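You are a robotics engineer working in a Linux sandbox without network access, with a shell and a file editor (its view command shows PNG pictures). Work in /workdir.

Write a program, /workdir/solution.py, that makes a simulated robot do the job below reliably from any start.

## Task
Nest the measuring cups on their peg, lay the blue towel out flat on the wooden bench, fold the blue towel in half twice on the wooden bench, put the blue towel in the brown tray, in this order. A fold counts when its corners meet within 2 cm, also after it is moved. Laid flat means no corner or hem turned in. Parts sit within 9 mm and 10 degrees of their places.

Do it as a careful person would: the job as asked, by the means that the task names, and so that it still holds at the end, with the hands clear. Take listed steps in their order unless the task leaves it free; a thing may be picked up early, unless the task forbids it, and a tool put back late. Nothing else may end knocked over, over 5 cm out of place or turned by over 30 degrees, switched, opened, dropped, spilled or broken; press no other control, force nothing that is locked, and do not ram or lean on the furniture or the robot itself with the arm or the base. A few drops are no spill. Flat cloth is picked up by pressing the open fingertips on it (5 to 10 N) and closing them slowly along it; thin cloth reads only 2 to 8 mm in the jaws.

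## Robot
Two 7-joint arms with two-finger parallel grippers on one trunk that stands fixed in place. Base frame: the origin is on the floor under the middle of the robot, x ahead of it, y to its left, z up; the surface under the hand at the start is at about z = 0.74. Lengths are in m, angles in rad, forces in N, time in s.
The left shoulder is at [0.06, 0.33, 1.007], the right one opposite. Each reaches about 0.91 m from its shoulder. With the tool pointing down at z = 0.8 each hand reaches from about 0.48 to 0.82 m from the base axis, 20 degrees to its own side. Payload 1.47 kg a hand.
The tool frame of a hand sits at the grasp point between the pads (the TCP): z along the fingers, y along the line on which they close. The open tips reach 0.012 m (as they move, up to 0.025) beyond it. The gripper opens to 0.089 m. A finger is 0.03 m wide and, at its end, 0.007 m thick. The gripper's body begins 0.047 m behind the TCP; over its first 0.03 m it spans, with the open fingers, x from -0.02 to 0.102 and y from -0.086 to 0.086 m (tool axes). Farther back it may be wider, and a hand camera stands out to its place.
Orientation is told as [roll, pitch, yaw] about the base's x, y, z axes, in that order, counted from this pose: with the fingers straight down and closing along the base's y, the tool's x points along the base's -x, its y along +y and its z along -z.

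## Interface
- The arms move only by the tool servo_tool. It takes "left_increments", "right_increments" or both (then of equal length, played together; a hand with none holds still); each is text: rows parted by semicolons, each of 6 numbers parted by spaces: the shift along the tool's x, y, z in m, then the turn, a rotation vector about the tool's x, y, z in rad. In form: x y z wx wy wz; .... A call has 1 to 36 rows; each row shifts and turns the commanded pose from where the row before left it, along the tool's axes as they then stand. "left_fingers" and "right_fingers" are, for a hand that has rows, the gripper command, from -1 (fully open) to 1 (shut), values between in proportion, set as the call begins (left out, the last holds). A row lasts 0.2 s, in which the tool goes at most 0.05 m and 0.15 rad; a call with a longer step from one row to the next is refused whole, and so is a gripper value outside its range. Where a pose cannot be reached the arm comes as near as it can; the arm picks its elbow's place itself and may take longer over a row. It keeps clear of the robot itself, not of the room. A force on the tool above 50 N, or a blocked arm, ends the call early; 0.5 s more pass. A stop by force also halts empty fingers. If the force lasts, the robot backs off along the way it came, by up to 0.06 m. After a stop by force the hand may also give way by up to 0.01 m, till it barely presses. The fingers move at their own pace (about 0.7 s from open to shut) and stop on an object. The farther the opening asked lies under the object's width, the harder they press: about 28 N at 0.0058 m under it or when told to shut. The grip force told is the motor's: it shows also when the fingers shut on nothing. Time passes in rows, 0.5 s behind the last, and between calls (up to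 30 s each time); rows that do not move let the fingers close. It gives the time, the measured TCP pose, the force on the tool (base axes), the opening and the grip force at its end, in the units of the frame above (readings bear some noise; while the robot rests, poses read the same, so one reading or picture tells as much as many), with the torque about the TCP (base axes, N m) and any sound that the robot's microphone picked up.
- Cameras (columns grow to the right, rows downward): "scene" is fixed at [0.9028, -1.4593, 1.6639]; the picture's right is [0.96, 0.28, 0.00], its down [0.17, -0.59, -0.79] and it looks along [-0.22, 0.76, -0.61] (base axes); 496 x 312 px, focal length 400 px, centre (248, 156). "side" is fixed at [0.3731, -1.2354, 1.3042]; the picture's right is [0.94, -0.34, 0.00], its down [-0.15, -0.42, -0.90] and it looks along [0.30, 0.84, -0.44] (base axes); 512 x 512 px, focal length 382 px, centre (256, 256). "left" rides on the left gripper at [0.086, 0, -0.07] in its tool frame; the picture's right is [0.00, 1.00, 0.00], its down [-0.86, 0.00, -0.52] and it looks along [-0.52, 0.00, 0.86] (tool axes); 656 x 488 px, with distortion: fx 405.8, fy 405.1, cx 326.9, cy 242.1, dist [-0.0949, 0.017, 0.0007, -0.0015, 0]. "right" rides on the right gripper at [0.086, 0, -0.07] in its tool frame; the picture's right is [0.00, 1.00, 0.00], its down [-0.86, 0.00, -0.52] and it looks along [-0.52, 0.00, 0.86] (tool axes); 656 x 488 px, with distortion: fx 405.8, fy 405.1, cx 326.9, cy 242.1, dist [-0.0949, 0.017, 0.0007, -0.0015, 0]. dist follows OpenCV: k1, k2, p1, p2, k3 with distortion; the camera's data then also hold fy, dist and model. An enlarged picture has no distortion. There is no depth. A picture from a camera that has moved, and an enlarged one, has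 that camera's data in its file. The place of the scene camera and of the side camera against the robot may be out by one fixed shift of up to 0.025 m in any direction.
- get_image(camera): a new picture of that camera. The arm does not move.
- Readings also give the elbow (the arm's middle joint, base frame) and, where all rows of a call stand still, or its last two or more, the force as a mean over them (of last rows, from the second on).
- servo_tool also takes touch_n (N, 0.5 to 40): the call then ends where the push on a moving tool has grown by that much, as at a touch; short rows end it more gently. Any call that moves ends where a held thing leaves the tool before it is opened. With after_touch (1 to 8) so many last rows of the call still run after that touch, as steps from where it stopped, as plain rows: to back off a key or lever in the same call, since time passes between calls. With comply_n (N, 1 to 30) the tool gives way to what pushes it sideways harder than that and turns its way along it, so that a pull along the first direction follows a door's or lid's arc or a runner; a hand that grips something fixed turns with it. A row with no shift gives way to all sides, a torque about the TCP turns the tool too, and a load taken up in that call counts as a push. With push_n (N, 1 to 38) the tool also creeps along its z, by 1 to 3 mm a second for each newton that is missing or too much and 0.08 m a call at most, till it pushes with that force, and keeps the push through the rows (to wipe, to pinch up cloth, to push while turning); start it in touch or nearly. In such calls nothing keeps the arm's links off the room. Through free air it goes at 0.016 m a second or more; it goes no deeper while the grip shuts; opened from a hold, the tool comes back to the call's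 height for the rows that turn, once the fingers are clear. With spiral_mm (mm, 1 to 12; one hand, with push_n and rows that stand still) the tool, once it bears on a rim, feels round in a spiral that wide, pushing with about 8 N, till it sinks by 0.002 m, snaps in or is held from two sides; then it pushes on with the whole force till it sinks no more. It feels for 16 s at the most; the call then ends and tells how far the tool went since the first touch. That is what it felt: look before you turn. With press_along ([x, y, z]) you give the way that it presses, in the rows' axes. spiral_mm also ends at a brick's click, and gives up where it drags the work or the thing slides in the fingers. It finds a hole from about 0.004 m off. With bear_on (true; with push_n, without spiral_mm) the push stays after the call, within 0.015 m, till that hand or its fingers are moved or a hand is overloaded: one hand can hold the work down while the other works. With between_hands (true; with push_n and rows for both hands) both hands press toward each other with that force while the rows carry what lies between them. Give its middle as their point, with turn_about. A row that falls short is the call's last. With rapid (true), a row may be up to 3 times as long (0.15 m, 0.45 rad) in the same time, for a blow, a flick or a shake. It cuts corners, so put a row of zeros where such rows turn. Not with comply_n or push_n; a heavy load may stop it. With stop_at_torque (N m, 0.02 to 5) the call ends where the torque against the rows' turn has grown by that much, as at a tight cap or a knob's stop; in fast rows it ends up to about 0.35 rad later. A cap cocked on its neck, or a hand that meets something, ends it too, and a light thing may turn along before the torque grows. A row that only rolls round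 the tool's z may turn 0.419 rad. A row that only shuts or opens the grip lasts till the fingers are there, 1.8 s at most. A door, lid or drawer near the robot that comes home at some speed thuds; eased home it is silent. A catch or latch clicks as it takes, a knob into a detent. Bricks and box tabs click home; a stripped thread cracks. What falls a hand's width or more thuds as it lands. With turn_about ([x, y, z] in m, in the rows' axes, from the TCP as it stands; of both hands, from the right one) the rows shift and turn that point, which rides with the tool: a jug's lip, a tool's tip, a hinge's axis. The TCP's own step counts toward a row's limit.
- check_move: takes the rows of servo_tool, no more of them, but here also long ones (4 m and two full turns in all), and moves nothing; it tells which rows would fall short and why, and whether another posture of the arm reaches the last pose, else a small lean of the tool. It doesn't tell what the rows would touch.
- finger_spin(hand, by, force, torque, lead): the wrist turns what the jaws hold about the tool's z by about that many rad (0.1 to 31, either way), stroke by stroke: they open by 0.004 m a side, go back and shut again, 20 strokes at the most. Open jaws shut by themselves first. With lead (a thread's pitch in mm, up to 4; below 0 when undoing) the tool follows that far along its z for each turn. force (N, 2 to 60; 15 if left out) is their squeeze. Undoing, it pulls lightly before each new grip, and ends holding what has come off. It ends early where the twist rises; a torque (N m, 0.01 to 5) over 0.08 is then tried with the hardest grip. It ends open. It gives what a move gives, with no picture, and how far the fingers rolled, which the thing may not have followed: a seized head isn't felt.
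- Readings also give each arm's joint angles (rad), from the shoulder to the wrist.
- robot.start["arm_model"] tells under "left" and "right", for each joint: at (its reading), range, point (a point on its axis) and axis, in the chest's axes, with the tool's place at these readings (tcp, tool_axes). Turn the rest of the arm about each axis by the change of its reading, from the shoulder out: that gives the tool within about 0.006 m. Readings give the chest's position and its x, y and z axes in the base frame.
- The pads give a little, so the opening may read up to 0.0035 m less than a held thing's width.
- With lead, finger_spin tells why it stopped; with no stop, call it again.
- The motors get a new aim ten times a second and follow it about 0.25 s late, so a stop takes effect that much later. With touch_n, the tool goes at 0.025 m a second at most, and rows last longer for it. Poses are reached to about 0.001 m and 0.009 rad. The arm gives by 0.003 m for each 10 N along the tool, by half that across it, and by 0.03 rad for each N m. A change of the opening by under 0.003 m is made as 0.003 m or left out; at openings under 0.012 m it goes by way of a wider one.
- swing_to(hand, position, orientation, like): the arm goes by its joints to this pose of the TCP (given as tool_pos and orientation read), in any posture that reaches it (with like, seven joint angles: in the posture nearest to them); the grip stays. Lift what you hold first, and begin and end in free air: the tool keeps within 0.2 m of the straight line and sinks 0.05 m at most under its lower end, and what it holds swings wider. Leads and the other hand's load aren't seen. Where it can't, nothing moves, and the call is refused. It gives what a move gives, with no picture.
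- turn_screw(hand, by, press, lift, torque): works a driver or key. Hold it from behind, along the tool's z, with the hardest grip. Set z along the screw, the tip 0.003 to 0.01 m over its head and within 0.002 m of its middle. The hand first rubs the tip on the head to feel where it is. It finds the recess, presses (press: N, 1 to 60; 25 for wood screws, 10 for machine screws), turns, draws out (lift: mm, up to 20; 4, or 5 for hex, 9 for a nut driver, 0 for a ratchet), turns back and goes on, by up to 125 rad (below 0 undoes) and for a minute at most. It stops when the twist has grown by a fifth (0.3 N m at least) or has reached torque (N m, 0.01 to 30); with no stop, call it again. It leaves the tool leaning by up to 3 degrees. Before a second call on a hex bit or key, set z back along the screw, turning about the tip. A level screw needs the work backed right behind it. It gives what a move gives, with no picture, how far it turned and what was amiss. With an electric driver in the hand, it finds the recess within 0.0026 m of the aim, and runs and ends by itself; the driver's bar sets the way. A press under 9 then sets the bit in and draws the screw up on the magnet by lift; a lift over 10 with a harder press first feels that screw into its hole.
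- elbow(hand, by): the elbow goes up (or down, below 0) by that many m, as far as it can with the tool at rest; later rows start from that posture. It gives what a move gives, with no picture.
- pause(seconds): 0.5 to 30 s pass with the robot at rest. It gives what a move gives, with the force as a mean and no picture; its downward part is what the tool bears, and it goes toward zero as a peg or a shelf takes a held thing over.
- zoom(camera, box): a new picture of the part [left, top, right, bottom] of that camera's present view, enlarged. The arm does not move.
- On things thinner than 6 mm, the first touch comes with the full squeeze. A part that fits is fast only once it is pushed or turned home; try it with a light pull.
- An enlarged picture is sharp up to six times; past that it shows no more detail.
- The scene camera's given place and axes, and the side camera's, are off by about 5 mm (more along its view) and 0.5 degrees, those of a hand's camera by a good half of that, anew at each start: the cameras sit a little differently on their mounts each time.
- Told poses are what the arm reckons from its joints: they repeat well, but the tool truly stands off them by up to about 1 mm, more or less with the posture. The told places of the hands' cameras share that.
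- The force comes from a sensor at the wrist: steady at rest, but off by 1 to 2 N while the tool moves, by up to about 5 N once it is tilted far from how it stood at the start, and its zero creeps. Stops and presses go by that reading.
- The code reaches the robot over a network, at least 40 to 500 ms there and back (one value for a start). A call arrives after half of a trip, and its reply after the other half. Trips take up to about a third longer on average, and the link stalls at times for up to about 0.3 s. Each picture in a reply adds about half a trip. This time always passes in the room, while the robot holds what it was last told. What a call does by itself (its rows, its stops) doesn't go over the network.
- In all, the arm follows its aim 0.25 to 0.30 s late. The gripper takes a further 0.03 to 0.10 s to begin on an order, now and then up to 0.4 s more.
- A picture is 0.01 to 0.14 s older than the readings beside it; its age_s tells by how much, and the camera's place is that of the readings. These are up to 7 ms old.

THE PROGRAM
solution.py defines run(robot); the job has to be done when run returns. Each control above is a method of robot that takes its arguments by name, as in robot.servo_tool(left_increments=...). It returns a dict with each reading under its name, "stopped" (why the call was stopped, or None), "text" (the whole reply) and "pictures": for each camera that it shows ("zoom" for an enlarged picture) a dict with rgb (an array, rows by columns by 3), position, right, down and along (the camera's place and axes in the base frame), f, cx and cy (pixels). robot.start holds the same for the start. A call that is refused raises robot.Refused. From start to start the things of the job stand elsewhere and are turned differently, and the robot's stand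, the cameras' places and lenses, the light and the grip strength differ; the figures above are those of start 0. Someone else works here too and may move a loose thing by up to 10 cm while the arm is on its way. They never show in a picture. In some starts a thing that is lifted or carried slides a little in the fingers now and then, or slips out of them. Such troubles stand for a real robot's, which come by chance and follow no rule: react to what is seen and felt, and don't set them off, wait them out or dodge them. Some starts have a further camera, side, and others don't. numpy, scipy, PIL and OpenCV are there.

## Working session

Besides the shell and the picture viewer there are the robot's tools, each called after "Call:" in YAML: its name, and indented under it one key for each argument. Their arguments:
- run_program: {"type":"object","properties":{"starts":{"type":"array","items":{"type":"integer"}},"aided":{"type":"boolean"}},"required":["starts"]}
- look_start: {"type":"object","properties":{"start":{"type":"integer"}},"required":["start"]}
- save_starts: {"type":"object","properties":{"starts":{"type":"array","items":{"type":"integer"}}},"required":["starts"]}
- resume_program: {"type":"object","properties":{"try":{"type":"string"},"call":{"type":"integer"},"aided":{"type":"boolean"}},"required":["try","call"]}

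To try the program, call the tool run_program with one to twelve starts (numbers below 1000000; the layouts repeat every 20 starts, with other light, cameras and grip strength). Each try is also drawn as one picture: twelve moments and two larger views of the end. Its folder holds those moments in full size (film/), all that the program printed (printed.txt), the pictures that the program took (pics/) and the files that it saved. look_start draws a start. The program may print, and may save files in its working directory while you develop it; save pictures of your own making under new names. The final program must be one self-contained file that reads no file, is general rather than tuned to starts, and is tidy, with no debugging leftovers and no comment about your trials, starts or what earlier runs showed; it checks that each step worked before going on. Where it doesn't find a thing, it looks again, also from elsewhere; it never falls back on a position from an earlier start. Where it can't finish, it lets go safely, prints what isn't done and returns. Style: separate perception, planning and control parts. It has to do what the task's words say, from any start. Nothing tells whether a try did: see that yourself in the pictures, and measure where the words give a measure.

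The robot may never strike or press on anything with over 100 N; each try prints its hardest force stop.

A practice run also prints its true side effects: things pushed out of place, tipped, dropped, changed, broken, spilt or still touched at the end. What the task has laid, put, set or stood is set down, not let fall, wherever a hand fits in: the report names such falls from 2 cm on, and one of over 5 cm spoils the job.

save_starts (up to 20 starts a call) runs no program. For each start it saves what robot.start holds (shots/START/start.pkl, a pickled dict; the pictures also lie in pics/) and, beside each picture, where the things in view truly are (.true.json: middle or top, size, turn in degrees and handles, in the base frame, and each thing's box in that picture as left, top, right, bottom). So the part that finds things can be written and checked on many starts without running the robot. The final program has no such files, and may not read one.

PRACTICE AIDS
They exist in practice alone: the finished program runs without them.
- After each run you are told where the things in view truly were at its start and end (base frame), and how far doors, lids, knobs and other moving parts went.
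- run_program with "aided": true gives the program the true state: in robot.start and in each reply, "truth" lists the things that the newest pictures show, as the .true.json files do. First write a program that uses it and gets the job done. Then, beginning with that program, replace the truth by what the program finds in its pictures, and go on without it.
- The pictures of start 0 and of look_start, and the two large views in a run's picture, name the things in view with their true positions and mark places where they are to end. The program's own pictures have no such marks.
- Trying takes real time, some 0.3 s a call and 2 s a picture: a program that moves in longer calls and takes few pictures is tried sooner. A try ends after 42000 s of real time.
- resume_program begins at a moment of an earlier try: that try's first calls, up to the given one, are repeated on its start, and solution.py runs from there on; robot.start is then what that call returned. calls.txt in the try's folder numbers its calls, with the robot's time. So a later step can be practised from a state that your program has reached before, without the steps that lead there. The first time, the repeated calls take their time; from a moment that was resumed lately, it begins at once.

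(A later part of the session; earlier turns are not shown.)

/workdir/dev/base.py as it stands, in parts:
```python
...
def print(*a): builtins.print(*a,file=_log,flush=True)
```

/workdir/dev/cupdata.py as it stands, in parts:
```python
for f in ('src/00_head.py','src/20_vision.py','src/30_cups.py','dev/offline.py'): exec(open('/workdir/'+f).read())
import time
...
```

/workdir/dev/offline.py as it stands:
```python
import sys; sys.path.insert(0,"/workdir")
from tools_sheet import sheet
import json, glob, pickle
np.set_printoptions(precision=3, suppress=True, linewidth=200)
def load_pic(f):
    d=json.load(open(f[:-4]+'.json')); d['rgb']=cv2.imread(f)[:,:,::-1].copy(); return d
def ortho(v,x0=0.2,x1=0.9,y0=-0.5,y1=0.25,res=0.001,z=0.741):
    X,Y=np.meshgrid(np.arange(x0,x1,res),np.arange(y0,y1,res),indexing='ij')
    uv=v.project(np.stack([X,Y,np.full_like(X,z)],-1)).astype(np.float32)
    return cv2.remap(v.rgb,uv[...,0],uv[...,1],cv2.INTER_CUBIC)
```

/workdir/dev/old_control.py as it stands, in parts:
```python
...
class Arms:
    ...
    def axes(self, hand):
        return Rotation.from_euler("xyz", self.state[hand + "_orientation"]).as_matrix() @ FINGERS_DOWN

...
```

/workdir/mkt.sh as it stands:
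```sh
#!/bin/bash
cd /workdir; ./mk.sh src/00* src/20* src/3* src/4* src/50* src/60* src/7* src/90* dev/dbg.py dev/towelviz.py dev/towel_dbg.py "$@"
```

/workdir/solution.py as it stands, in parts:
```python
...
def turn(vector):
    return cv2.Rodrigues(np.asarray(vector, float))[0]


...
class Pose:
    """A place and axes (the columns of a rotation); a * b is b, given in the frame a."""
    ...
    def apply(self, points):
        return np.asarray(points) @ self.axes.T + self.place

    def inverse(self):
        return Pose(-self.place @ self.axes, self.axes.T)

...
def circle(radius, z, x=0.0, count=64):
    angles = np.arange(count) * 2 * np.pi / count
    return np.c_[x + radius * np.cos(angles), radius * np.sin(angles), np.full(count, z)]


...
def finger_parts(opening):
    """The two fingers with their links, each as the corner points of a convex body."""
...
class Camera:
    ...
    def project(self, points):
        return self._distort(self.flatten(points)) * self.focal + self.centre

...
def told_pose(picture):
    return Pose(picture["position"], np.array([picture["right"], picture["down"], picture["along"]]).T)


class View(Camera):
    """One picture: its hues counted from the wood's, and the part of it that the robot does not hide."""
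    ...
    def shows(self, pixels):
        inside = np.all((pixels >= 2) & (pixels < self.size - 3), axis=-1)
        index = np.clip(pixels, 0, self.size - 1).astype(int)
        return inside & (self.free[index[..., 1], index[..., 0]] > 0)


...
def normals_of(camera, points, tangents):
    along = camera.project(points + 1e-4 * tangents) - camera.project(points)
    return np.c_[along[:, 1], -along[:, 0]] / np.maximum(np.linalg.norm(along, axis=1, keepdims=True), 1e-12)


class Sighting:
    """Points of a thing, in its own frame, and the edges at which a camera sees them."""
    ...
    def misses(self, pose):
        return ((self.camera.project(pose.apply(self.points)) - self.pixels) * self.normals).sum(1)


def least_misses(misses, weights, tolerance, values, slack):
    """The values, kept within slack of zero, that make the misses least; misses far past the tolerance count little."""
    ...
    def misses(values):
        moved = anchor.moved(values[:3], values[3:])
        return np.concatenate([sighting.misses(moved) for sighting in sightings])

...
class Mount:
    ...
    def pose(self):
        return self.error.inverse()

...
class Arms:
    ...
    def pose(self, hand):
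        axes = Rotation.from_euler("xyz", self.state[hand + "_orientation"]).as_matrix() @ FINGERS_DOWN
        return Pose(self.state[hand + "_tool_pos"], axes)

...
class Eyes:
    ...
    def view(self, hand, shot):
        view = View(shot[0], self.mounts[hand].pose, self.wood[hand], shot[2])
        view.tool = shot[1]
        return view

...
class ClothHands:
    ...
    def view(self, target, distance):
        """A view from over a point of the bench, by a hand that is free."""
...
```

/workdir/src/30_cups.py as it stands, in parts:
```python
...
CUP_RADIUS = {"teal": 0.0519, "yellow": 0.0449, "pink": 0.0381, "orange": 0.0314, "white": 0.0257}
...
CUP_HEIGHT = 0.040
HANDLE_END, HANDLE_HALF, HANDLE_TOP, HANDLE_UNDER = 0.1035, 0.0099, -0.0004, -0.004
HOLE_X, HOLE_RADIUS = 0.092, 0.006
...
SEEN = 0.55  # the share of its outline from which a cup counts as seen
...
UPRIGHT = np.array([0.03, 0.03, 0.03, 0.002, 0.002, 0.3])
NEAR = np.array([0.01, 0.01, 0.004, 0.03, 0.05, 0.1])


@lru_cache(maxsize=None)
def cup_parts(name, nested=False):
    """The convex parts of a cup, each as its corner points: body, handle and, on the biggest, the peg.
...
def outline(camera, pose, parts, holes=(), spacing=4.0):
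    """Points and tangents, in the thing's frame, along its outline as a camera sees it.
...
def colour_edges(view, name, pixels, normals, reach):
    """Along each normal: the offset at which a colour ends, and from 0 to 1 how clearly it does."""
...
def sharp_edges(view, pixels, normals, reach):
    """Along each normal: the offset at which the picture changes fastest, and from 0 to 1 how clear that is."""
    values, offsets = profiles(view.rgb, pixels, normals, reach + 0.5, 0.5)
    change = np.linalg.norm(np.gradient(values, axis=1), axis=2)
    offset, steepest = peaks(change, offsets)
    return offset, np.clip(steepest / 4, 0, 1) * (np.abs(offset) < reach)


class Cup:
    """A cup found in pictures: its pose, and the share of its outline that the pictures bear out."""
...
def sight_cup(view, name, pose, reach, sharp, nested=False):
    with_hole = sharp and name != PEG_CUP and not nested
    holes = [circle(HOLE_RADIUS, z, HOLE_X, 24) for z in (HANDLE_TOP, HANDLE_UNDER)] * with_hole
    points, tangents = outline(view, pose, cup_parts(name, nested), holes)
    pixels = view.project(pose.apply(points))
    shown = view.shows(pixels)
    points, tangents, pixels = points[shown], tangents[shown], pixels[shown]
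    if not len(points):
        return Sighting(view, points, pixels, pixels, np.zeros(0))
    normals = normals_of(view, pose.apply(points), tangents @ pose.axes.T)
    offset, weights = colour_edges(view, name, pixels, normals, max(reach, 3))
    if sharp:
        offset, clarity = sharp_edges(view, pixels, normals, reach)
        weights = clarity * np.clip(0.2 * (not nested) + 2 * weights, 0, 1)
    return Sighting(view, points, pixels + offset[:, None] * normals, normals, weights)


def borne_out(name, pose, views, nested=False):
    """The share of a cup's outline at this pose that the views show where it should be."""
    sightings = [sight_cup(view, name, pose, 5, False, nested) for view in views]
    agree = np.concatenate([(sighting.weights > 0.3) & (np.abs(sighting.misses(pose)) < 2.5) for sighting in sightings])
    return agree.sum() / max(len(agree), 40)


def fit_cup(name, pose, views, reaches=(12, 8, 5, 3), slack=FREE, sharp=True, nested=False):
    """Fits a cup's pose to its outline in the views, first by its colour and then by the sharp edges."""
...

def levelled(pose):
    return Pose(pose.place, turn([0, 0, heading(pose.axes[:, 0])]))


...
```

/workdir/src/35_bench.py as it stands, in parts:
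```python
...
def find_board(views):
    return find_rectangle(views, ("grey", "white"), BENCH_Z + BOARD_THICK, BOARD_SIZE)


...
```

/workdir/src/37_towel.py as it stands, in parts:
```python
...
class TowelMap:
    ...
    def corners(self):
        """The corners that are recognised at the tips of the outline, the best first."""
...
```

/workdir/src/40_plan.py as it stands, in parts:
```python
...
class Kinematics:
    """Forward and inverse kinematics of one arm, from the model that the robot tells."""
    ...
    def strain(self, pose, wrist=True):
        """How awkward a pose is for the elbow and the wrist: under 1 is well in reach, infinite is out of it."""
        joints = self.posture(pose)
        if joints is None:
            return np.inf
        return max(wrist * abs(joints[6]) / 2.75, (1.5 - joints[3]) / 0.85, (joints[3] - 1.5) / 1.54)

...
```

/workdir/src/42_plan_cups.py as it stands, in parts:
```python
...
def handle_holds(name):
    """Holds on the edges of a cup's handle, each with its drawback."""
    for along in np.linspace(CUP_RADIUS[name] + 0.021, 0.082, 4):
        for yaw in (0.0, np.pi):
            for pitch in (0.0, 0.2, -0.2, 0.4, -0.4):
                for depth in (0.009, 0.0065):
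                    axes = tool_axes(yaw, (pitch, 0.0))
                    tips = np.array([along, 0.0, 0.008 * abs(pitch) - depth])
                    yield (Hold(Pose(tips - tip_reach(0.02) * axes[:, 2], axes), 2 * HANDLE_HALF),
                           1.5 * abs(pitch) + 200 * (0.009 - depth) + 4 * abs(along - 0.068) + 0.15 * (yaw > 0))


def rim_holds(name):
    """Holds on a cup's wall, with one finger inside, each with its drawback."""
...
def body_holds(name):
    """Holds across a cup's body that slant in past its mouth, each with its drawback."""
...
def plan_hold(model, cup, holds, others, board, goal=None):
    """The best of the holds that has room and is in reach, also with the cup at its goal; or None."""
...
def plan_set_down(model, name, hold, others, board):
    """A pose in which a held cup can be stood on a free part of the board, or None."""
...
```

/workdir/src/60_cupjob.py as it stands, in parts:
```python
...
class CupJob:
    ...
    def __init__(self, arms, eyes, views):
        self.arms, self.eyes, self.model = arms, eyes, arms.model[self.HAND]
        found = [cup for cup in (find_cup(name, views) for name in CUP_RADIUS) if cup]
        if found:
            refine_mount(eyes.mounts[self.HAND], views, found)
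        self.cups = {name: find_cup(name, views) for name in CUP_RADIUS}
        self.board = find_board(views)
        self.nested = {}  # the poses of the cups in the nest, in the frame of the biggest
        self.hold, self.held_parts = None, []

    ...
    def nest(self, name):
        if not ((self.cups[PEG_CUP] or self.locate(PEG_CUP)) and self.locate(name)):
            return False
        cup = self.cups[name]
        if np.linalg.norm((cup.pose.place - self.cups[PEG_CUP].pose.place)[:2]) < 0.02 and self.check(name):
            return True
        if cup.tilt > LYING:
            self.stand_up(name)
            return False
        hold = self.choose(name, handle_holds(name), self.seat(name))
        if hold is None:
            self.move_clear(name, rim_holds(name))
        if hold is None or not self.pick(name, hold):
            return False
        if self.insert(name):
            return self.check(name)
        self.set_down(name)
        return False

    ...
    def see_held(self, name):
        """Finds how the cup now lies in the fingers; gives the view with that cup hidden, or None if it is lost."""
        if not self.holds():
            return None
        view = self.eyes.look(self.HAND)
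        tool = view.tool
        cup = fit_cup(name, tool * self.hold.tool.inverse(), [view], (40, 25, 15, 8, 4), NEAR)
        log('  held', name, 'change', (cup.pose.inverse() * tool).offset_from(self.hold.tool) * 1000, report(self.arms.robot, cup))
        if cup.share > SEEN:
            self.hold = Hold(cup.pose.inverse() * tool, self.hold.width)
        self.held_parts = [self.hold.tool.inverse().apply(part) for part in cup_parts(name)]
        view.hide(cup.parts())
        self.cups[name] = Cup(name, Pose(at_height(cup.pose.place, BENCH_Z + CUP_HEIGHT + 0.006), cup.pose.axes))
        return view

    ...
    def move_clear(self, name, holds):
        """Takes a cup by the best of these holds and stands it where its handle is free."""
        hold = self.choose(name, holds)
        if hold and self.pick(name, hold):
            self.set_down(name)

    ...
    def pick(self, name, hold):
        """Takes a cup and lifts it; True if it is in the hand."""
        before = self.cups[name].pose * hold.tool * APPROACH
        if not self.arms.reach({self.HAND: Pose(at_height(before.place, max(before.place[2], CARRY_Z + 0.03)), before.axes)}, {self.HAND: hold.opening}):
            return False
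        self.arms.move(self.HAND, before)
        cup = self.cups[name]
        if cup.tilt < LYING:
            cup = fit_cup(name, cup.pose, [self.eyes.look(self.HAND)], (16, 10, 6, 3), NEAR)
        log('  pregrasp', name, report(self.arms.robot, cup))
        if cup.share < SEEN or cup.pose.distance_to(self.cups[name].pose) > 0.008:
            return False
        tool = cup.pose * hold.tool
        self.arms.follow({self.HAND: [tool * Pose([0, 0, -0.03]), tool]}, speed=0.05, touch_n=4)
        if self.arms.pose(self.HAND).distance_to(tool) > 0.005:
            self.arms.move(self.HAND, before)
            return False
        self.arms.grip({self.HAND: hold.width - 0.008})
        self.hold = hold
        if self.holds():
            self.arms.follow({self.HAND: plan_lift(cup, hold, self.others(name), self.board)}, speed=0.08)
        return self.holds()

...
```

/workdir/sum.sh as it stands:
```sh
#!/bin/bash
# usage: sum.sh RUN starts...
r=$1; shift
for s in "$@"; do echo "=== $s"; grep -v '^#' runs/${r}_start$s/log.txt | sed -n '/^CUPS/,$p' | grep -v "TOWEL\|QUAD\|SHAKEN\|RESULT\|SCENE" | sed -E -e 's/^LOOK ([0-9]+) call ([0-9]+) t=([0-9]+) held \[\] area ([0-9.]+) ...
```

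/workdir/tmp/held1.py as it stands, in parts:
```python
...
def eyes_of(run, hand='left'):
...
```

```bash
cd /workdir; python3 - <<'EOF'
s=open('src/30_cups.py').read()
s=s.replace("""    shown = view.shows(pixels)
    points, tangents, pixels = points[shown], tangents[shown], pixels[shown]
""","""    framed = np.clip(pixels, 2, view.size - 4)
    shown = view.shows(framed) & (np.abs(pixels - framed).max(1) < reach - 2)
    points, tangents, pixels = points[shown], tangents[shown], pixels[shown]
""")
open('/tmp/30_try.py','w').write(s)
EOF
cat > tmp/held3.py <<'EOF'
import os,sys,re
os.chdir('/workdir/tmp')
exec(open('/workdir/solution.py').read()); exec(open('/workdir/dev/offline.py').read())
def unplain(x):
    if isinstance(x,tuple) and x[0]=='P': return Pose(x[1],x[2])
    if isinstance(x,dict): return {k:unplain(v) for k,v in x.items()}
    if isinstance(x,list): return [unplain(v) for v in x]
    return x
C=unplain(pickle.load(open('/workdir/tmp/held.pkl','rb')))
def view_of(it):
    p=load_pic(it['file']); t=told_pose(p)*it['tic']
    v=View(p,it['mount'],it['wood'],[t.apply(part) for part in finger_parts(0.02)]); v.tool=t; return v
old_sight=sight_cup
def new_sight(view, name, pose, reach, sharp, nested=False):
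    with_hole = sharp and name != PEG_CUP and not nested
    holes = [circle(HOLE_RADIUS, z, HOLE_X, 24) for z in (HANDLE_TOP, HANDLE_UNDER)] * with_hole
    points, tangents = outline(view, pose, cup_parts(name, nested), holes)
    pixels = view.project(pose.apply(points))
    framed = np.clip(pixels, 2, view.size - 4)
    shown = view.shows(framed) & (np.abs(pixels - framed).max(1) <= max(reach - 5,0))
    points, tangents, pixels = points[shown], tangents[shown], pixels[shown]
    if not len(points):
        return Sighting(view, points, pixels, pixels, np.zeros(0))
    normals = normals_of(view, pose.apply(points), tangents @ pose.axes.T)
    offset, weights = colour_edges(view, name, pixels, normals, max(reach, 3))
    if sharp:
        offset, clarity = sharp_edges(view, pixels, normals, reach)
        weights = clarity * np.clip(0.2 * (not nested) + 2 * weights, 0, 1)
    return Sighting(view, points, pixels + offset[:, None] * normals, normals, weights)
def fit_held(name, view, planned, last, slack):
    grip=view.tool*Pose([0,0,0.018]); anchor=grip.inverse()*view.tool*planned.inverse(); values=np.zeros(6)
    def pose_of(v): return grip*Pose(v[:3],turn(v[3:]))*anchor
    for reach, sharp in [(r,False) for r in (40,25,15,8,4)]+[(2,True),(1.5,True)]:
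        s=sight_cup(view,name,pose_of(values),reach,sharp)
        values=least_misses(lambda v:s.misses(pose_of(v)),s.weights,0.4 if sharp else reach/3,values,slack)
    return Cup(name,pose_of(values),borne_out(name,pose_of(values),[view]))
V={'old':(old_sight,None),'newsight':(new_sight,None),'anch':(new_sight,'a'),
   'grip1':(new_sight,np.array([.003,.002,.002,.02,.05,.02])),'grip2':(new_sight,np.array([.002,.001,.001,.01,.02,.01])),'grip3':(new_sight,np.array([.001,.0005,.0003,.005,.02,.005])),'grip2old':(old_sight,np.array([.002,.001,.001,.01,.02,.01]))}
res={k:[] for k in V}
for s in C:
    holds={k:s['hold'] for k in V}
    for it in s['items']:
        v=view_of(it)
        for k,(sg,sl) in V.items():
            sight_cup=sg
            if sl is None: cup=fit_cup(s['name'],v.tool*holds[k].inverse(),[v],(40,25,15,8,4),NEAR)
            elif isinstance(sl,str): cup=fit_cup(s['name'],v.tool*s['hold'].inverse(),[v],(40,25,15,8,4),NEAR)
            else: cup=fit_held(s['name'],v,s['hold'],holds[k],sl)
            if cup.share>SEEN: holds[k]=cup.pose.inverse()*v.tool
            P=v.tool*holds[k].inverse()
            e=(P.apply([(HANDLE_END-CUP_RADIUS[s['name']])/2,0,-CUP_HEIGHT/2])-it['true'])*1000
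            res[k].append((np.hypot(*e[:2]),abs(e[2]),abs(np.degrees(Cup('x',P).tilt)-it['truetilt']),cup.share,s['run'],it['n'],s['name']))
for k,r in res.items():
    a=np.array([x[:4] for x in r]); print(k,'mean',a.mean(0),'p95',np.percentile(a[:,:3],95,axis=0),'max',a[:,:3].max(0),'unseen',(a[:,3]<=SEEN).sum())
    print('    ',[(x[4][1:3]+x[4][9:],x[5],x[6][0],round(x[0],1),round(x[1],1),round(x[2])) for x in sorted(r,key=lambda x:-x[0]-x[1])[:7]])
EOF
time python3 tmp/held3.py 2>&1 | sed 's/np.float64//g'
```

```text
old mean [1.292 1.117 1.097 0.926] p95 [3.295 4.017 3.992] max [ 8.936 14.944 17.   ] unseen 0
     [('350', 99, 'w', (8.9), (13.8), 17), ('350', 104, 'w', (7.1), (14.9), 14), ('350', 101, 'w', (7.2), (14.5), 13), ('350', 106, 'w', (7.6), (14.0), 14), ('350', 111, 'w', (7.0), (14.6), 14), ('350', 97, 'w', (6.8), (14.7), 14), ('350', 94, 'w', (6.2), (14.9), 12)]
newsight mean [1.073 0.612 0.631 0.928] p95 [2.078 1.99  2.   ] max [4.682 5.413 5.   ] unseen 0
     [('340', 78, 'w', (4.7), (5.0), 3), ('340', 82, 'w', (3.0), (5.4), 5), ('340', 80, 'w', (3.4), (4.2), 5), ('350', 82, 'w', (3.0), (2.5), 1), ('3514', 61, 'o', (1.1), (4.1), 4), ('3415', 82, 'w', (1.7), (3.2), 2), ('3514', 63, 'o', (1.7), (2.7), 3)]
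anch mean [1.07  0.616 0.568 0.927] p95 [2.067 1.948 1.841] max [4.682 4.955 4.337] unseen 0
     [('340', 78, 'w', (4.7), (5.0), 3), ('350', 108, 'w', (2.0), (4.2), 1), ('355', 105, 'o', (1.3), (4.7), 4), ('350', 82, 'w', (3.0), (2.5), 1), ('355', 103, 'o', (1.9), (3.5), 3), ('3415', 80, 'w', (1.5), (3.6), 3), ('3511', 23, 'y', (3.8), (0.9), 3)]
grip1 mean [1.037 0.532 0.545 0.931] p95 [2.071 1.514 1.688] max [4.922 5.562 4.272] unseen 0
     [('340', 78, 'w', (4.9), (5.6), 4), ('350', 108, 'w', (2.3), (2.7), 2), ('347', 80, 'w', (4.6), (0.4), 1), ('350', 82, 'w', (2.7), (1.5), 0), ('357', 73, 'o', (2.4), (1.8), 1), ('3415', 80, 'w', (1.3), (2.8), 2), ('3514', 61, 'o', (0.4), (3.6), 1)]
grip2 mean [1.034 0.503 0.52  0.931] p95 [2.045 1.386 1.665] max [4.262 3.345 4.255] unseen 0
     [('347', 80, 'w', (4.3), (0.4), 0), ('340', 78, 'w', (3.6), (1.0), 1), ('357', 25, 'y', (1.1), (3.3), 0), ('357', 73, 'o', (2.4), (1.8), 1), ('357', 90, 'w', (1.7), (2.4), 0), ('347', 21, 'y', (2.1), (1.8), 1), ('357', 56, 'p', (2.5), (1.4), 0)]
grip3 mean [1.108 0.641 0.64  0.929] p95 [2.368 2.    1.874] max [4.575 5.753 6.051] unseen 0
     [('350', 104, 'w', (3.0), (5.8), 5), ('350', 86, 'w', (3.4), (5.3), 6), ('340', 78, 'w', (4.1), (3.7), 1), ('350', 97, 'w', (2.6), (4.9), 5), ('350', 108, 'w', (2.4), (4.2), 4), ('350', 82, 'w', (3.0), (2.8), 0), ('347', 80, 'w', (4.6), (0.5), 1)]
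grip2old mean [1.08  0.589 0.618 0.929] p95 [2.126 1.815 1.828] max [4.263 4.998 6.   ] unseen 0
     [('350', 99, 'w', (4.1), (4.1), 5), ('350', 84, 'w', (3.1), (5.0), 6), ('350', 86, 'w', (3.0), (3.9), 5), ('350', 101, 'w', (2.7), (3.6), 3), ('350', 92, 'w', (3.0), (2.7), 3), ('350', 90, 'w', (2.4), (3.1), 3), ('350', 104, 'w', (2.0), (3.1), 3)]
real	0m37.701s
user	0m37.928s
sys	0m0.200s
```

```bash
cd /workdir; python3 - <<'EOF'
s=open('src/30_cups.py').read()
s=s.replace("""    shown = view.shows(pixels)
    points, tangents, pixels = points[shown], tangents[shown], pixels[shown]
""","""    framed = np.clip(pixels, 2, view.size - 4)
    shown = view.shows(framed) & (np.abs(pixels - framed).max(1) <= max(reach - 5, 0))
    points, tangents, pixels = points[shown], tangents[shown], pixels[shown]
""")
s=s.replace("""def levelled(pose):""","""def fit_held_cup(name, pose, view):
    \"\"\"Fits a cup that was gripped at this pose and may have slid or swung between the fingertips since.\"\"\"
    def slid(values):
        return grip * Pose(values[:3], turn(values[3:])) * grip.inverse() * pose

    grip, values = view.tool * Pose([0, 0, 0.018]), np.zeros(6)
    for reach, sharp in [(reach, False) for reach in (40, 25, 15, 8, 4)] + [(2, True), (1.5, True)]:
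        sighting = sight_cup(view, name, slid(values), reach, sharp)
        values = least_misses(lambda tried: sighting.misses(slid(tried)), sighting.weights, 0.4 if sharp else reach / 3,
                              values, IN_GRIP)
    return Cup(name, slid(values), borne_out(name, slid(values), [view]))


def levelled(pose):""")
s=s.replace("""NEAR = np.array([0.01, 0.01, 0.004, 0.03, 0.05, 0.1])
""","""NEAR = np.array([0.01, 0.01, 0.004, 0.03, 0.05, 0.1])
IN_GRIP = np.array([0.0025, 0.0015, 0.0015, 0.015, 0.03, 0.015])
""")
open('src/30_cups.py','w').write(s)
s=open('src/60_cupjob.py').read()
s=s.replace("""        cup = fit_cup(name, tool * self.hold.tool.inverse(), [view], (40, 25, 15, 8, 4), NEAR)
""","""        cup = max((fit_held_cup(name, tool * hold.tool.inverse(), view) for hold in (self.first_hold, self.hold)),
                  key=lambda fit: min(fit.share, 0.7))
""")
s=s.replace("self.hold, self.held_parts = None, []","self.hold, self.first_hold, self.held_parts = None, None, []")
s=s.replace("        self.hold = hold\n","        self.hold = self.first_hold = hold\n")
s=s.replace("self.move_clear(name, rim_holds(name))","self.move_clear(name, [*rim_holds(name), *handle_holds(name), *body_holds(name)])")
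open('src/60_cupjob.py','w').write(s)
s=open('src/42_plan_cups.py').read()
s=s.replace("(0.0, 0.2, -0.2, 0.4, -0.4)","(0.0, 0.2, -0.2, 0.4, -0.4, 0.6, -0.6)")
open('src/42_plan_cups.py','w').write(s)
EOF
./mkt.sh; cat > tmp/c1.py <<'EOF'
import sys; sys.argv=['x']
src=open('/workdir/tmp/held1.py').read().split("if __name__")[0]; exec(src)
first=pickle.load(open('/workdir/shots/0/start.pkl','rb')); M=Kinematics(first,'left')
run='035_start0'; eyes=eyes_of(run)
pics=[load_pic(f) for f in sorted(glob.glob('/workdir/runs/%s/pics/*_left.png'%run))[2:5]]
board=find_board([View(p,eyes.mounts['left'].pose,eyes.wood['left']) for p in pics]); print(board.corners())
cup=Cup('white',Pose([.7154,.1998,.7978],turn([0,0,np.radians(-15.5)])@turn([0,np.radians(30.8),0])))
teal=Cup('teal',Pose([.45,.175,.7925],turn([0,0,3.1])))
for nm,f in (('handle',handle_holds),('rim',rim_holds),('body',body_holds)):
    t=time.time(); h=plan_hold(M,cup,f('white'),[teal],board); print(nm,h and ((cup.pose*h.tool).place,(cup.pose*h.tool).axes[:,2],M.strain(cup.pose*h.tool)),time.time()-t)
    if h: p=plan_set_down(M,'white',h,[teal],board); print('   set',p and (p.place,p.axes[:,0]))
EOF
python3 tmp/c1.py
```

```text
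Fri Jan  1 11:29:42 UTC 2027
[[0.715 0.351]
 [0.355 0.351]
 [0.355 0.121]
 [0.715 0.121]]
handle (array([0.76 , 0.187, 0.791]), array([ 0.06 , -0.017, -0.998]), np.float64(0.6315791287105141)) 1.781956434249878
   set (array([0.679, 0.156, 0.792]), array([ 0.963, -0.27 ,  0.   ]))
rim None 0.664642333984375
body (array([0.705, 0.205, 0.797]), array([ 0.208, -0.187, -0.96 ]), np.float64(0.14889674683310147)) 0.6890020370483398
   set (array([0.679, 0.156, 0.792]), array([ 0.995, -0.099,  0.   ]))
```

```bash
cd /workdir; ./sum.sh 035 0 1 2 5 6 7 11 12 14 16 17 19 | grep -v "^$" | sed -E 's/ +(SHOT|PEEK|ERR|CORNERS).*//' | cut -c1-170 | awk '/^===/{p=1} /fold1/{if(p)print; p=0} p'
```

```text
=== 0
CUPS False STYLE {'side': 0.02, 'two': 0, 'tent': 0.08, 'scoop': 0.22
L1 c132 t196 open 0.22  blind 0.99 f [-1, -1] lean [np.float64(0.0), np.float64(0.0)] P 0.0068/0.004 [23.0, 27.4] S0.272
L2 c150 t238 open 0.44  edge -0.11 f [1, 1] lean [np.float64(0.0), np.float64(0.0)] P 0.0032/0.0027 [27.5, 8.3] S0.33
L3 c166 t277 open 0.85  hem -0.81 f [1, 1] lean [np.float64(0.0), np.float64(0.0)] P 0.0032/0.0024 [7.4, 8.0] S0.289
L4 c180 t315 open 0.76  smooth far [array([148.,   7.]), array([155.,   8.])]
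L5 c187 t334 open 1.0
L6 c194 t349 open 1.0
L7 c212 t387 open 0.51
L8 c238 t433 open 0.26
L9 c255 t462 open 0.26
L10 c268 t498 open 0.39  blind 0.97 f [1, 1] lean [np.float64(0.0), np.float64(0.0)] P 0.0024/0.002 [5.8, 27.5] S0.275
L11 c286 t543 open 0.43  edge 0.19 f [-1, -1] lean [np.float64(0.0), np.float64(0.0)] P 0.0027/0.0024 [12.4, 4.8] S0.335
L12 c302 t583 open 0.82  hem -0.97 f [1, 1] lean [np.float64(0.0), np.float64(0.0)] P 0.0052/0.0027 [17.7, 23.3] S0.262
L13 c316 t613 open 0.7  smooth far [array([143.,  11.]), array([155.,   6.])]
L14 c323 t634 open 0.94
L15 c342 t677 open 0.37  blind 0.66 f [1, 1] lean [np.float64(0.0), np.float64(0.0)] P 0.0024/0.0024 [8.7, 4.1] S0.211 
=== 1
CUPS True STYLE {'side': 0.02, 'two': 1, 'tent': 0.08, 'scoop': 0.22
L1 c104 t176 open 0.29  blind 0.90 f [1, 1] lean [np.float64(0.0), np.float64(0.0)] P 0.0027/0.0129 [24.3, 22.0] S0.165
L2 c121 t217 open 0.4  edge 0.24 f [-1, -1] lean [np.float64(0.0), np.float64(0.0)] P 0.0023/0.0042 [23.0, 4.7] S0.202
L3 c138 t263 open 0.52  edge -0.26 f [1, 1] lean [np.float64(0.0), np.float64(0.0)] P 0.0023/0.0019 [10.2, 24.2] S0.281
L4 c155 t307 open 0.65  hem -0.53 f [-1, -1] lean [np.float64(0.0), np.float64(0.0)] P 0.0019/0.0019 [24.6, 23.8] S0.296
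L5 c174 t358 open 0.94
L6 c189 t392 open 0.76  smooth far [array([155.,  13.]), array([158.,  12.])]
L7 c196 t412 open 1.0
L8 c203 t428 open 1.0
L9 c219 t461 open 0.47  edge -0.07 f [1, 1] lean [np.float64(0.0), np.float64(0.0)] P 0.0042/0.003 [5.0, 4.5] S0.268
L10 c238 t510 open 0.55  hem -0.89 f [1, 1] lean [np.float64(0.0), np.float64(0.0)] P 0.0023/0.0023 [24.3, 23.8] S0.296
L11 c253 t550 open 0.75  smooth far [array([152.,  12.]), array([154.,  11.])]
L12 c263 t575 open 1.0
L13 c270 t590 open 1.0
L14 c289 t628 open 0.51
L15 c316 t678 open 0.32
=== 2
CUPS True STYLE {'side': 0.02, 'two': 0, 'tent': 0.05, 'scoop': 0.22
L1 c119 t182 open 0.27  blind 0.86 f [-1, -1] lean [np.float64(0.0), np.float64(0.0)] P 0.0037/0.0048 [27.8, 9.7] S0.31
L2 c135 t221 open 0.42  edge -0.06 f [1, 1] lean [np.float64(0.0), np.float64(0.0)] P 0.0044/0.0028 [27.8, 5.4] S0.201
L3 c151 t263 open 0.45  hem -0.94 f [1, 1] lean [np.float64(0.0), np.float64(0.0)] P 0.0028/0.0023 [6.3, 7.0] S0.291
L4 c167 t301 open 0.78  smooth far [array([138.,  -4.]), array([149.,  -7.])]
L5 c176 t325 open 1.0
L6 c183 t339 open 1.0
L7 c201 t376 open 0.51
L8 c226 t417 open 0.35
L9 c242 t453 open 0.37  edge -0.16 f [-1, -1] lean [np.float64(0.0), np.float64(0.0)] P 0.0044/0.006 [28.3, 16.6] S0.158
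L10 c258 t494 open 0.33  blind 0.72 f [-1, -1] lean [np.float64(0.0), np.float64(0.0)] P 0.0069/0.0064 [24.0, 14.1] S0.196
L11 c274 t532 open 0.31  blind 0.59 f [-1, -1] lean [np.float64(0.0), np.float64(0.0)] P 0.0087/0.006 [21.1, 21.4] S0.187
L12 c290 t569 open 0.31  blind 0.56 f [-1, -1] lean [np.float64(0.0), np.float64(0.0)] P 0.0085/0.008 [24.1, 21.1] S0.218
L13 c306 t605 open 0.3  blind 0.65 f [-1, -1] lean [np.float64(0.0), np.float64(0.0)] P 0.0069/0.0085 [19.7, 27.4] S0.181
L14 c322 t643 open 0.32  blind 0.68 f [-1, -1] lean [np.float64(0.0), np.float64(0.0)] P 0.0071/0.0108 [24.1, 27.8] S0.189
L15 c338 t680 open 0.25  edge 0.25 f [1, 1] lean [np.float64(0.0), np.float64(0.0)] P 0.0016/0.0 [4.2, 0.0] 
=== 5
CUPS True STYLE {'side': 0.02, 'two': 1, 'tent': 0.08, 'scoop': 0.5
L1 c134 t214 open 0.29  blind 0.95 f [1, 1] lean [np.float64(0.0), np.float64(0.0)] P 0.0023/0.0049 [23.0, 6.1] S0.186
L2 c151 t254 open 0.46  blind 0.71 f [1, 1] lean [np.float64(0.0), np.float64(0.0)] P 0.0029/0.0049 [23.1, 3.8] S0.227
L3 c168 t296 open 0.49  blind 0.68 f [1, 1] lean [np.float64(0.0), np.float64(0.0)] P 0.0049/0.0049 [4.8, 22.7] S0.213
L4 c185 t338 open 0.41  blind 0.58 f [-1, -1] lean [np.float64(0.0), np.float64(0.0)] P 0.0032/0.0041 [8.6, 5.2] S0.309
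L5 c202 t384 open 0.64  blind 0.66 f [-1, -1] lean [np.float64(0.0), np.float64(0.0)] P 0.0023/0.0032 [22.9, 5.6] S0.222
L6 c219 t426 open 0.63  blind 0.55 f [1, 1] lean [np.float64(0.0), np.float64(0.0)] P 0.0023/0.0029 [21.8, 22.8] S0.328
L7 c236 t467 open 0.81  hem -0.95 f [1, 1] lean [np.float64(0.0), np.float64(0.0)] P 0.0023/0.0029 [22.9, 3.9] S0.296
L8 c251 t506 open 0.76  smooth far [array([149.,  -0.]), array([151.,  -1.])]
L9 c258 t524 open 1.0
L10 c265 t539 open 1.0
L11 c280 t573 open 0.79  smooth far [array([130.,  -1.]), array([132.,   2.])]
L12 c287 t591 open 0.98
L13 c294 t606 open 1.0
L14 c313 t642 open 0.51
L15 c340 t692 open 0.26
L16 c357 t720 open 0.26
=== 6
CUPS True STYLE {'side': 0.02, 'two': 0, 'tent': 0.05, 'scoop': 0.5
L1 c92 t153 open 0.26  blind 0.92 f [-1, -1] lean [np.float64(0.0), np.float64(0.0)] P 0.0048/0.0121 [27.9, 25.6] S0.331
L2 c108 t196 open 0.42  edge -0.10 f [1, 1] lean [np.float64(0.0), np.float64(0.0)] P 0.0027/0.0027 [3.4, 12.7] S0.199
L3 c124 t240 open 0.59  hem -0.90 f [1, 1] lean [np.float64(0.0), np.float64(0.0)] P 0.0032/0.0027 [4.3, 6.5] S0.295
L4 c138 t278 open 0.8  smooth far [array([130.,   0.]), array([132.,   1.])]
L5 c147 t302 open 1.0
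L6 c154 t316 open 1.0
L7 c172 t356 open 0.51
L8 c199 t403 open 0.25
L9 c216 t434 open 0.27
L10 c232 t481 open 0.44  edge -0.16 f [-1, -1] lean [np.float64(0.0), np.float64(0.0)] P 0.0024/0.0027 [5.5, 4.8] S0.336
L11 c248 t522 open 0.74  edge -0.21 f [-1, -1] lean [np.float64(0.0), np.float64(0.0)] P 0.0024/0.0 [7.9, 23.0]
L12 c257 t547 open 0.72  edge -0.16 f [1, 1] lean [np.float64(0.0), np.float64(0.0)] P 0.0024/0.0027 [7.2, 9.4] S0.261
L13 c273 t589 open 0.64  hem -0.93 f [1, 1] lean [np.float64(0.0), np.float64(0.0)] P 0.0024/0.0027 [10.2, 9.2] S0.294
L14 c287 t630 open 0.8  smooth far [array([133.,   0.]), array([133.,   0.])]
L15 c296 t654 open 1.0
=== 7
CUPS True STYLE {'side': 0.02, 'two': 1, 'tent': 0.05, 'scoop': 0.5
L1 c102 t161 open 0.24  blind 1.24 f [-1, -1] lean [np.float64(0.0), np.float64(0.0)] P 0.0041/0.003 [6.5, 27.5] S0.256
L2 c119 t204 open 0.46  edge -0.02 f [1, 1] lean [np.float64(0.0), np.float64(0.0)] P 0.0107/0.0022 [28.0, 27.8] S0.191
L3 c136 t245 open 0.6  hem -0.89 f [1, 1] lean [np.float64(0.0), np.float64(0.0)] P 0.0022/0.0019 [27.6, 27.9] S0.285
L4 c151 t287 open 0.8  smooth far [array([129.,   0.]), array([134.,  -1.])]
L5 c160 t309 open 0.99
L6 c167 t324 open 1.0
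L7 c186 t365 open 0.51
L8 c213 t412 open 0.26
L9 c230 t442 open 0.27
L10 c240 t466 open 0.27  edge 1.56 f [1, 1] lean [np.float64(0.3), np.float64(0.0)] P 0.0033/0.0019 [28.2, 28.1] S0.153
L11 c262 t519 open 0.32  edge 0.02 f [-1, -1] lean [np.float64(0.0), np.float64(0.0)] P 0.003/0.0044 [5.4, 28.1] S0.176
L12 c279 t560 open 0.5  edge -0.25 f [1, 1] lean [np.float64(0.0), np.float64(0.0)] P 0.0022/0.0044 [27.9, 4.9] S0.251
L13 c296 t602 open 0.55  hem -0.56 f [1, 1] lean [np.float64(0.0), np.float64(0.0)] P 0.0/0.0085 [22.4, 7.9]
L14 c308 t634 open 0.55  edge -0.26 f [1, 1] lean [np.float64(0.0), np.float64(0.0)] P 0.0022/0.0041 [27.8, 27.5] S0.253
L15 c325 t672 open 0.55  hem -0.27 f [-1, -1] lean [np.float64(0.0), np.float64(0.0)] P 0.0022/0.0015 [27.8, 28.2] S0.283 
=== 11
CUPS True STYLE {'side': 0.02, 'two': 1, 'tent': 0.05, 'scoop': 0.22
L1 c92 t191 open 0.27  blind 0.88 f [1, 1] lean [np.float64(0.0), np.float64(0.0)] P 0.0032/0.0043 [3.4, 23.4] S0.172
L2 c109 t241 open 0.51  edge -0.07 f [-1, -1] lean [np.float64(0.0), np.float64(0.0)] P 0.0024/0.0027 [23.7, 23.8] S0.297
L3 c126 t291 open 0.57  hem -0.89 f [1, 1] lean [np.float64(0.0), np.float64(0.0)] P 0.0024/0.0019 [23.9, 23.8] S0.295
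L4 c141 t329 open 0.75  smooth far [array([151.,   0.]), array([155.,  -3.])]
L5 c149 t352 open 0.99
L6 c164 t398 open 0.76  smooth far [array([155.,   8.]), array([155.,  10.])]
L7 c172 t420 open 1.0
L8 c189 t468 open 0.62  hem -0.42 f [-1, -1] lean [np.float64(0.07), np.float64(0.0)] P 0.0019/0.0027 [23.3, 3.9] S0.296
L9 c207 t524 open 0.85  hem -0.71 f [1, 1] lean [np.float64(0.0), np.float64(0.0)] P 0.0027/0.0 [5.3, 19.6]
L10 c217 t556 open 0.89
L11 c234 t601 open 0.84  hem -0.81 f [1, 1] lean [np.float64(0.0), np.float64(0.0)] P 0.0024/0.0027 [23.4, 5.0] S0.296
L12 c249 t643 open 0.76  smooth far [array([147.,   0.]), array([153.,   1.])]
L13 c256 t665 open 1.0
L14 c263 t682 open 1.0
L15 c282 t735 open 0.51
L16 c309 t802 open 0.26
L17 c325 t835 open 0.26
=== 12
CUPS True STYLE {'side': 0.02, 'two': 0, 'tent': 0.08, 'scoop': 0.5
L1 c92 t148 open 0.3  blind 1.10 f [-1, -1] lean [np.float64(0.0), np.float64(0.0)] P 0.0027/0.0031 [3.2, 19.8] S0.335
L2 c110 t197 open 0.47  edge 0.23 f [1, 1] lean [np.float64(0.0), np.float64(0.0)] P 0.0023/0.0023 [19.4, 20.1] S0.282
L3 c126 t232 open 0.74  hem -0.52 f [-1, -1] lean [np.float64(0.0), np.float64(0.0)] P 0.0023/0.0016 [6.1, 19.9] S0.295
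L4 c142 t270 open 0.86  hem -0.91 f [1, 1] lean [np.float64(0.0), np.float64(0.0)] P 0.0023/0.0023 [19.7, 19.8] S0.296
L5 c156 t310 open 0.8  smooth far [array([145.,  -9.]), array([142., -10.])]
L6 c163 t328 open 1.0
L7 c172 t348 open 1.0
L8 c183 t376 open 0.98
L9 c199 t421 open 0.77  hem -0.88 f [1, 1] lean [np.float64(0.0), np.float64(0.0)] P 0.0027/0.0027 [20.1, 7.5] S0.296
L10 c215 t465 open 0.8  smooth far [array([132.,   1.]), array([135.,  -1.])]
L11 c222 t483 open 1.0
L12 c229 t499 open 1.0
L13 c247 t540 open 0.51
L14 c274 t591 open 0.26
L15 c291 t622 open 0.27
L16 c306 t664 open 0.26  none  trail (0.34 -0.45) #0@31   PINCH {'right': 0.0031 [2.1] 
=== 14
CUPS True STYLE {'side': 0.02, 'two': 0, 'tent': 0.05, 'scoop': 0.5
L1 c105 t209 open 0.32  blind 0.87 f [1, 1] lean [np.float64(0.0), np.float64(0.0)] P 0.0024/0.0036 [8.6, 20.7] S0.14
L2 c121 t254 open 0.56  edge -0.23 f [-1, -1] lean [np.float64(0.0), np.float64(0.0)] P 0.0056/0.0024 [12.4, 2.4] S0.264
L3 c137 t295 open 0.63  blind 0.60 f [1, 1] lean [np.float64(0.0), np.float64(0.0)] P 0.0056/0.0024 [14.2, 21.2] S0.276
L4 c153 t332 open 0.7  blind 0.50 f [-1, -1] lean [np.float64(0.0), np.float64(0.0)] P 0.0024/0.004 [6.2, 6.0] S0.279
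L5 c171 t381 open 0.69  blind 0.58 f [-1, -1] lean [np.float64(0.0), np.float64(0.0)] P 0.0124/0.0036 [20.9, 20.3] S0.248
L6 c187 t424 open 0.59  blind 0.66 f [-1, -1] lean [np.float64(0.0), np.float64(0.0)] P 0.0027/0.004 [20.9, 21.0] S0.219
L7 c203 t468 open 0.59  edge -0.20 f [1, 1] lean [np.float64(0.0), np.float64(0.0)] P 0.0036/0.0027 [4.0, 7.1] S0.337
L8 c219 t518 open 0.67  hem -0.91 f [1, 1] lean [np.float64(0.0), np.float64(0.0)] P 0.0024/0.0027 [20.8, 7.3] S0.267
L9 c233 t557 open 0.8  smooth far [array([128.,   6.]), array([134.,  -1.])]
L10 c240 t578 open 1.0
L11 c247 t595 open 1.0
L12 c261 t635 open 0.81  smooth far [array([133.,   2.]), array([135.,   4.])]
L13 c268 t655 open 1.0
L14 c275 t672 open 1.0
L15 c293 t716 open 0.5
L16 c318 t769 open 0.25
L17 c335 t804 open 0.27
=== 16
CUPS True STYLE {'side': 0.02, 'two': 0, 'tent': 0.08, 'scoop': 0.22
L1 c90 t133 open 0.31  blind 0.82 f [1, 1] lean [np.float64(0.0), np.float64(0.0)] P 0.0062/0.0039 [17.5, 10.0] S0.151
L2 c108 t175 open 0.49  edge 0.12 f [-1, -1] lean [np.float64(0.0), np.float64(0.0)] P 0.0027/0.0035 [10.2, 5.7] S0.335
L3 c124 t214 open 0.76  hem -0.55 f [-1, -1] lean [np.float64(0.0), np.float64(0.0)] P 0.002/0.0031 [27.6, 5.6] S0.281
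L4 c140 t255 open 0.93
L5 c154 t291 open 0.8  smooth far [array([140.,   9.]), array([141.,   9.])]
L6 c161 t309 open 1.0
L7 c168 t324 open 1.0
L8 c186 t360 open 0.51
L9 c211 t404 open 0.26
L10 c228 t434 open 0.26
L11 c244 t480 open 0.38  edge -0.19 f [-1, -1] lean [np.float64(0.0), np.float64(0.0)] P 0.0023/0.0 [3.2, 21.2]
L12 c253 t501 open 0.38  edge 0.30 f [-1, -1] lean [np.float64(0.0), np.float64(0.0)] P 0.0027/0.0027 [6.8, 5.0] S0.203
L13 c269 t542 open 0.82  hem -0.93 f [1, 1] lean [np.float64(0.0), np.float64(0.0)] P 0.0023/0.0023 [28.0, 4.1] S0.296
L14 c283 t579 open 0.8  smooth far [array([142.,   7.]), array([146.,   5.])]
L15 c290 t598 open 1.0
L16 c297 t612 open 1.0
L17 c311 t651 open 0.82  smooth far [array([128.,  -1.]), array([132.,   1.])] 
=== 17
CUPS True STYLE {'side': 0.02, 'two': 1, 'tent': 0.08, 'scoop': 0.22
L1 c92 t152 open 0.28  blind 0.82 f [-1, -1] lean [np.float64(0.0), np.float64(0.0)] P 0.0053/0.0068 [13.9, 3.8] S0.336
L2 c109 t199 open 0.48  edge -0.17 f [1, 1] lean [np.float64(0.0), np.float64(0.0)] P 0.0041/0.0024 [2.4, 19.5] S0.221
L3 c128 t248 open 0.48  hem -0.94 f [1, 1] lean [np.float64(0.0), np.float64(0.0)] P 0.0027/0.002 [19.2, 20.0] S0.294
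L4 c145 t288 open 0.79  smooth far [array([139.,  -5.]), array([142.,  -9.])]
L5 c154 t311 open 1.0
L6 c161 t327 open 1.0
L7 c180 t367 open 0.5
L8 c207 t421 open 0.26
L9 c224 t453 open 0.27
L10 c241 t506 open 0.25  blind 0.95 f [1, 1] lean [np.float64(0.0), np.float64(0.0)] P 0.0/0.0 [16.1, 0.0]
L11 c253 t542 open 0.26  blind 1.01 f [1, 1] lean [np.float64(0.0), np.float64(0.07)] P 0.0036/0.0024 [20.4, 19.8] S0.231
L12 c272 t590 open 0.41  edge -0.02 f [1, 1] lean [np.float64(0.0), np.float64(0.0)] P 0.0032/0.0036 [5.9, 20.0] S0.229
L13 c289 t629 open 0.57  edge -0.07 f [-1, -1] lean [np.float64(0.0), np.float64(0.0)] P 0.0024/0.0024 [7.5, 20.3] S0.237
L14 c306 t674 open 0.59  blind 0.53 f [1, 1] lean [np.float64(0.0), np.float64(0.0)] P 0.0065/0.0024 [5.3, 19.8] S0.261 
=== 19
CUPS True STYLE {'side': 0.02, 'two': 1, 'tent': 0.05, 'scoop': 0.22
L1 c92 t138 open 0.26  blind 0.82 f [-1, -1] lean [np.float64(0.07), np.float64(0.0)] P 0.0029/0.0024 [6.1, 27.5] S0.335
L2 c109 t181 open 0.52  hem -0.93 f [1, 1] lean [np.float64(0.0), np.float64(0.0)] P 0.0019/0.0024 [27.4, 28.2] S0.295
L3 c124 t212 open 0.75  smooth far [array([155.,  13.]), array([160.,  11.])]
L4 c131 t231 open 1.0
L5 c138 t245 open 1.0
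L6 c157 t281 open 0.5
L7 c184 t329 open 0.27
L8 c201 t360 open 0.28
L9 c222 t405 open 0.39  hem -0.92 f [1, 1] lean [np.float64(0.0), np.float64(0.0)] P 0.0048/0.0 [28.2, 20.2]
L10 c232 t427 open 0.39  edge 0.08 f [1, 1] lean [np.float64(0.0), np.float64(0.0)] P 0.0032/0.004 [3.0, 3.5] S0.147
L11 c249 t466 open 0.3  edge 0.21 f [-1, -1] lean [np.float64(0.0), np.float64(0.0)] P 0.0024/0.004 [27.9, 27.8] S0.334
L12 c266 t511 open 0.37  edge -0.15 f [-1, -1] lean [np.float64(0.0), np.float64(0.0)] P 0.0/0.0036 [22.9, 27.7]
L13 c276 t534 open 0.35  edge -0.05 f [1, 1] lean [np.float64(0.0), np.float64(0.0)] P 0.0029/0.0024 [5.1, 27.7] S0.166
L14 c293 t580 open 0.37  hem -0.51 f [-1, -1] lean [np.float64(0.0), np.float64(0.0)] P 0.0043/0.0024 [27.6, 28.0] S0.277
L15 c312 t621 open 0.86  hem -0.98 f [1, 1] lean [np.float64(0.0), np.float64(0.0)] P 0.0/0.0024 [23.0, 28.4]
L16 c322 t641 open 0.87  hem -0.49 f [-1, -1] lean [np.float64(0.0), np.float64(0.0)] P 0.0036/0.0029 [5.3, 28.0] S0.291 
```

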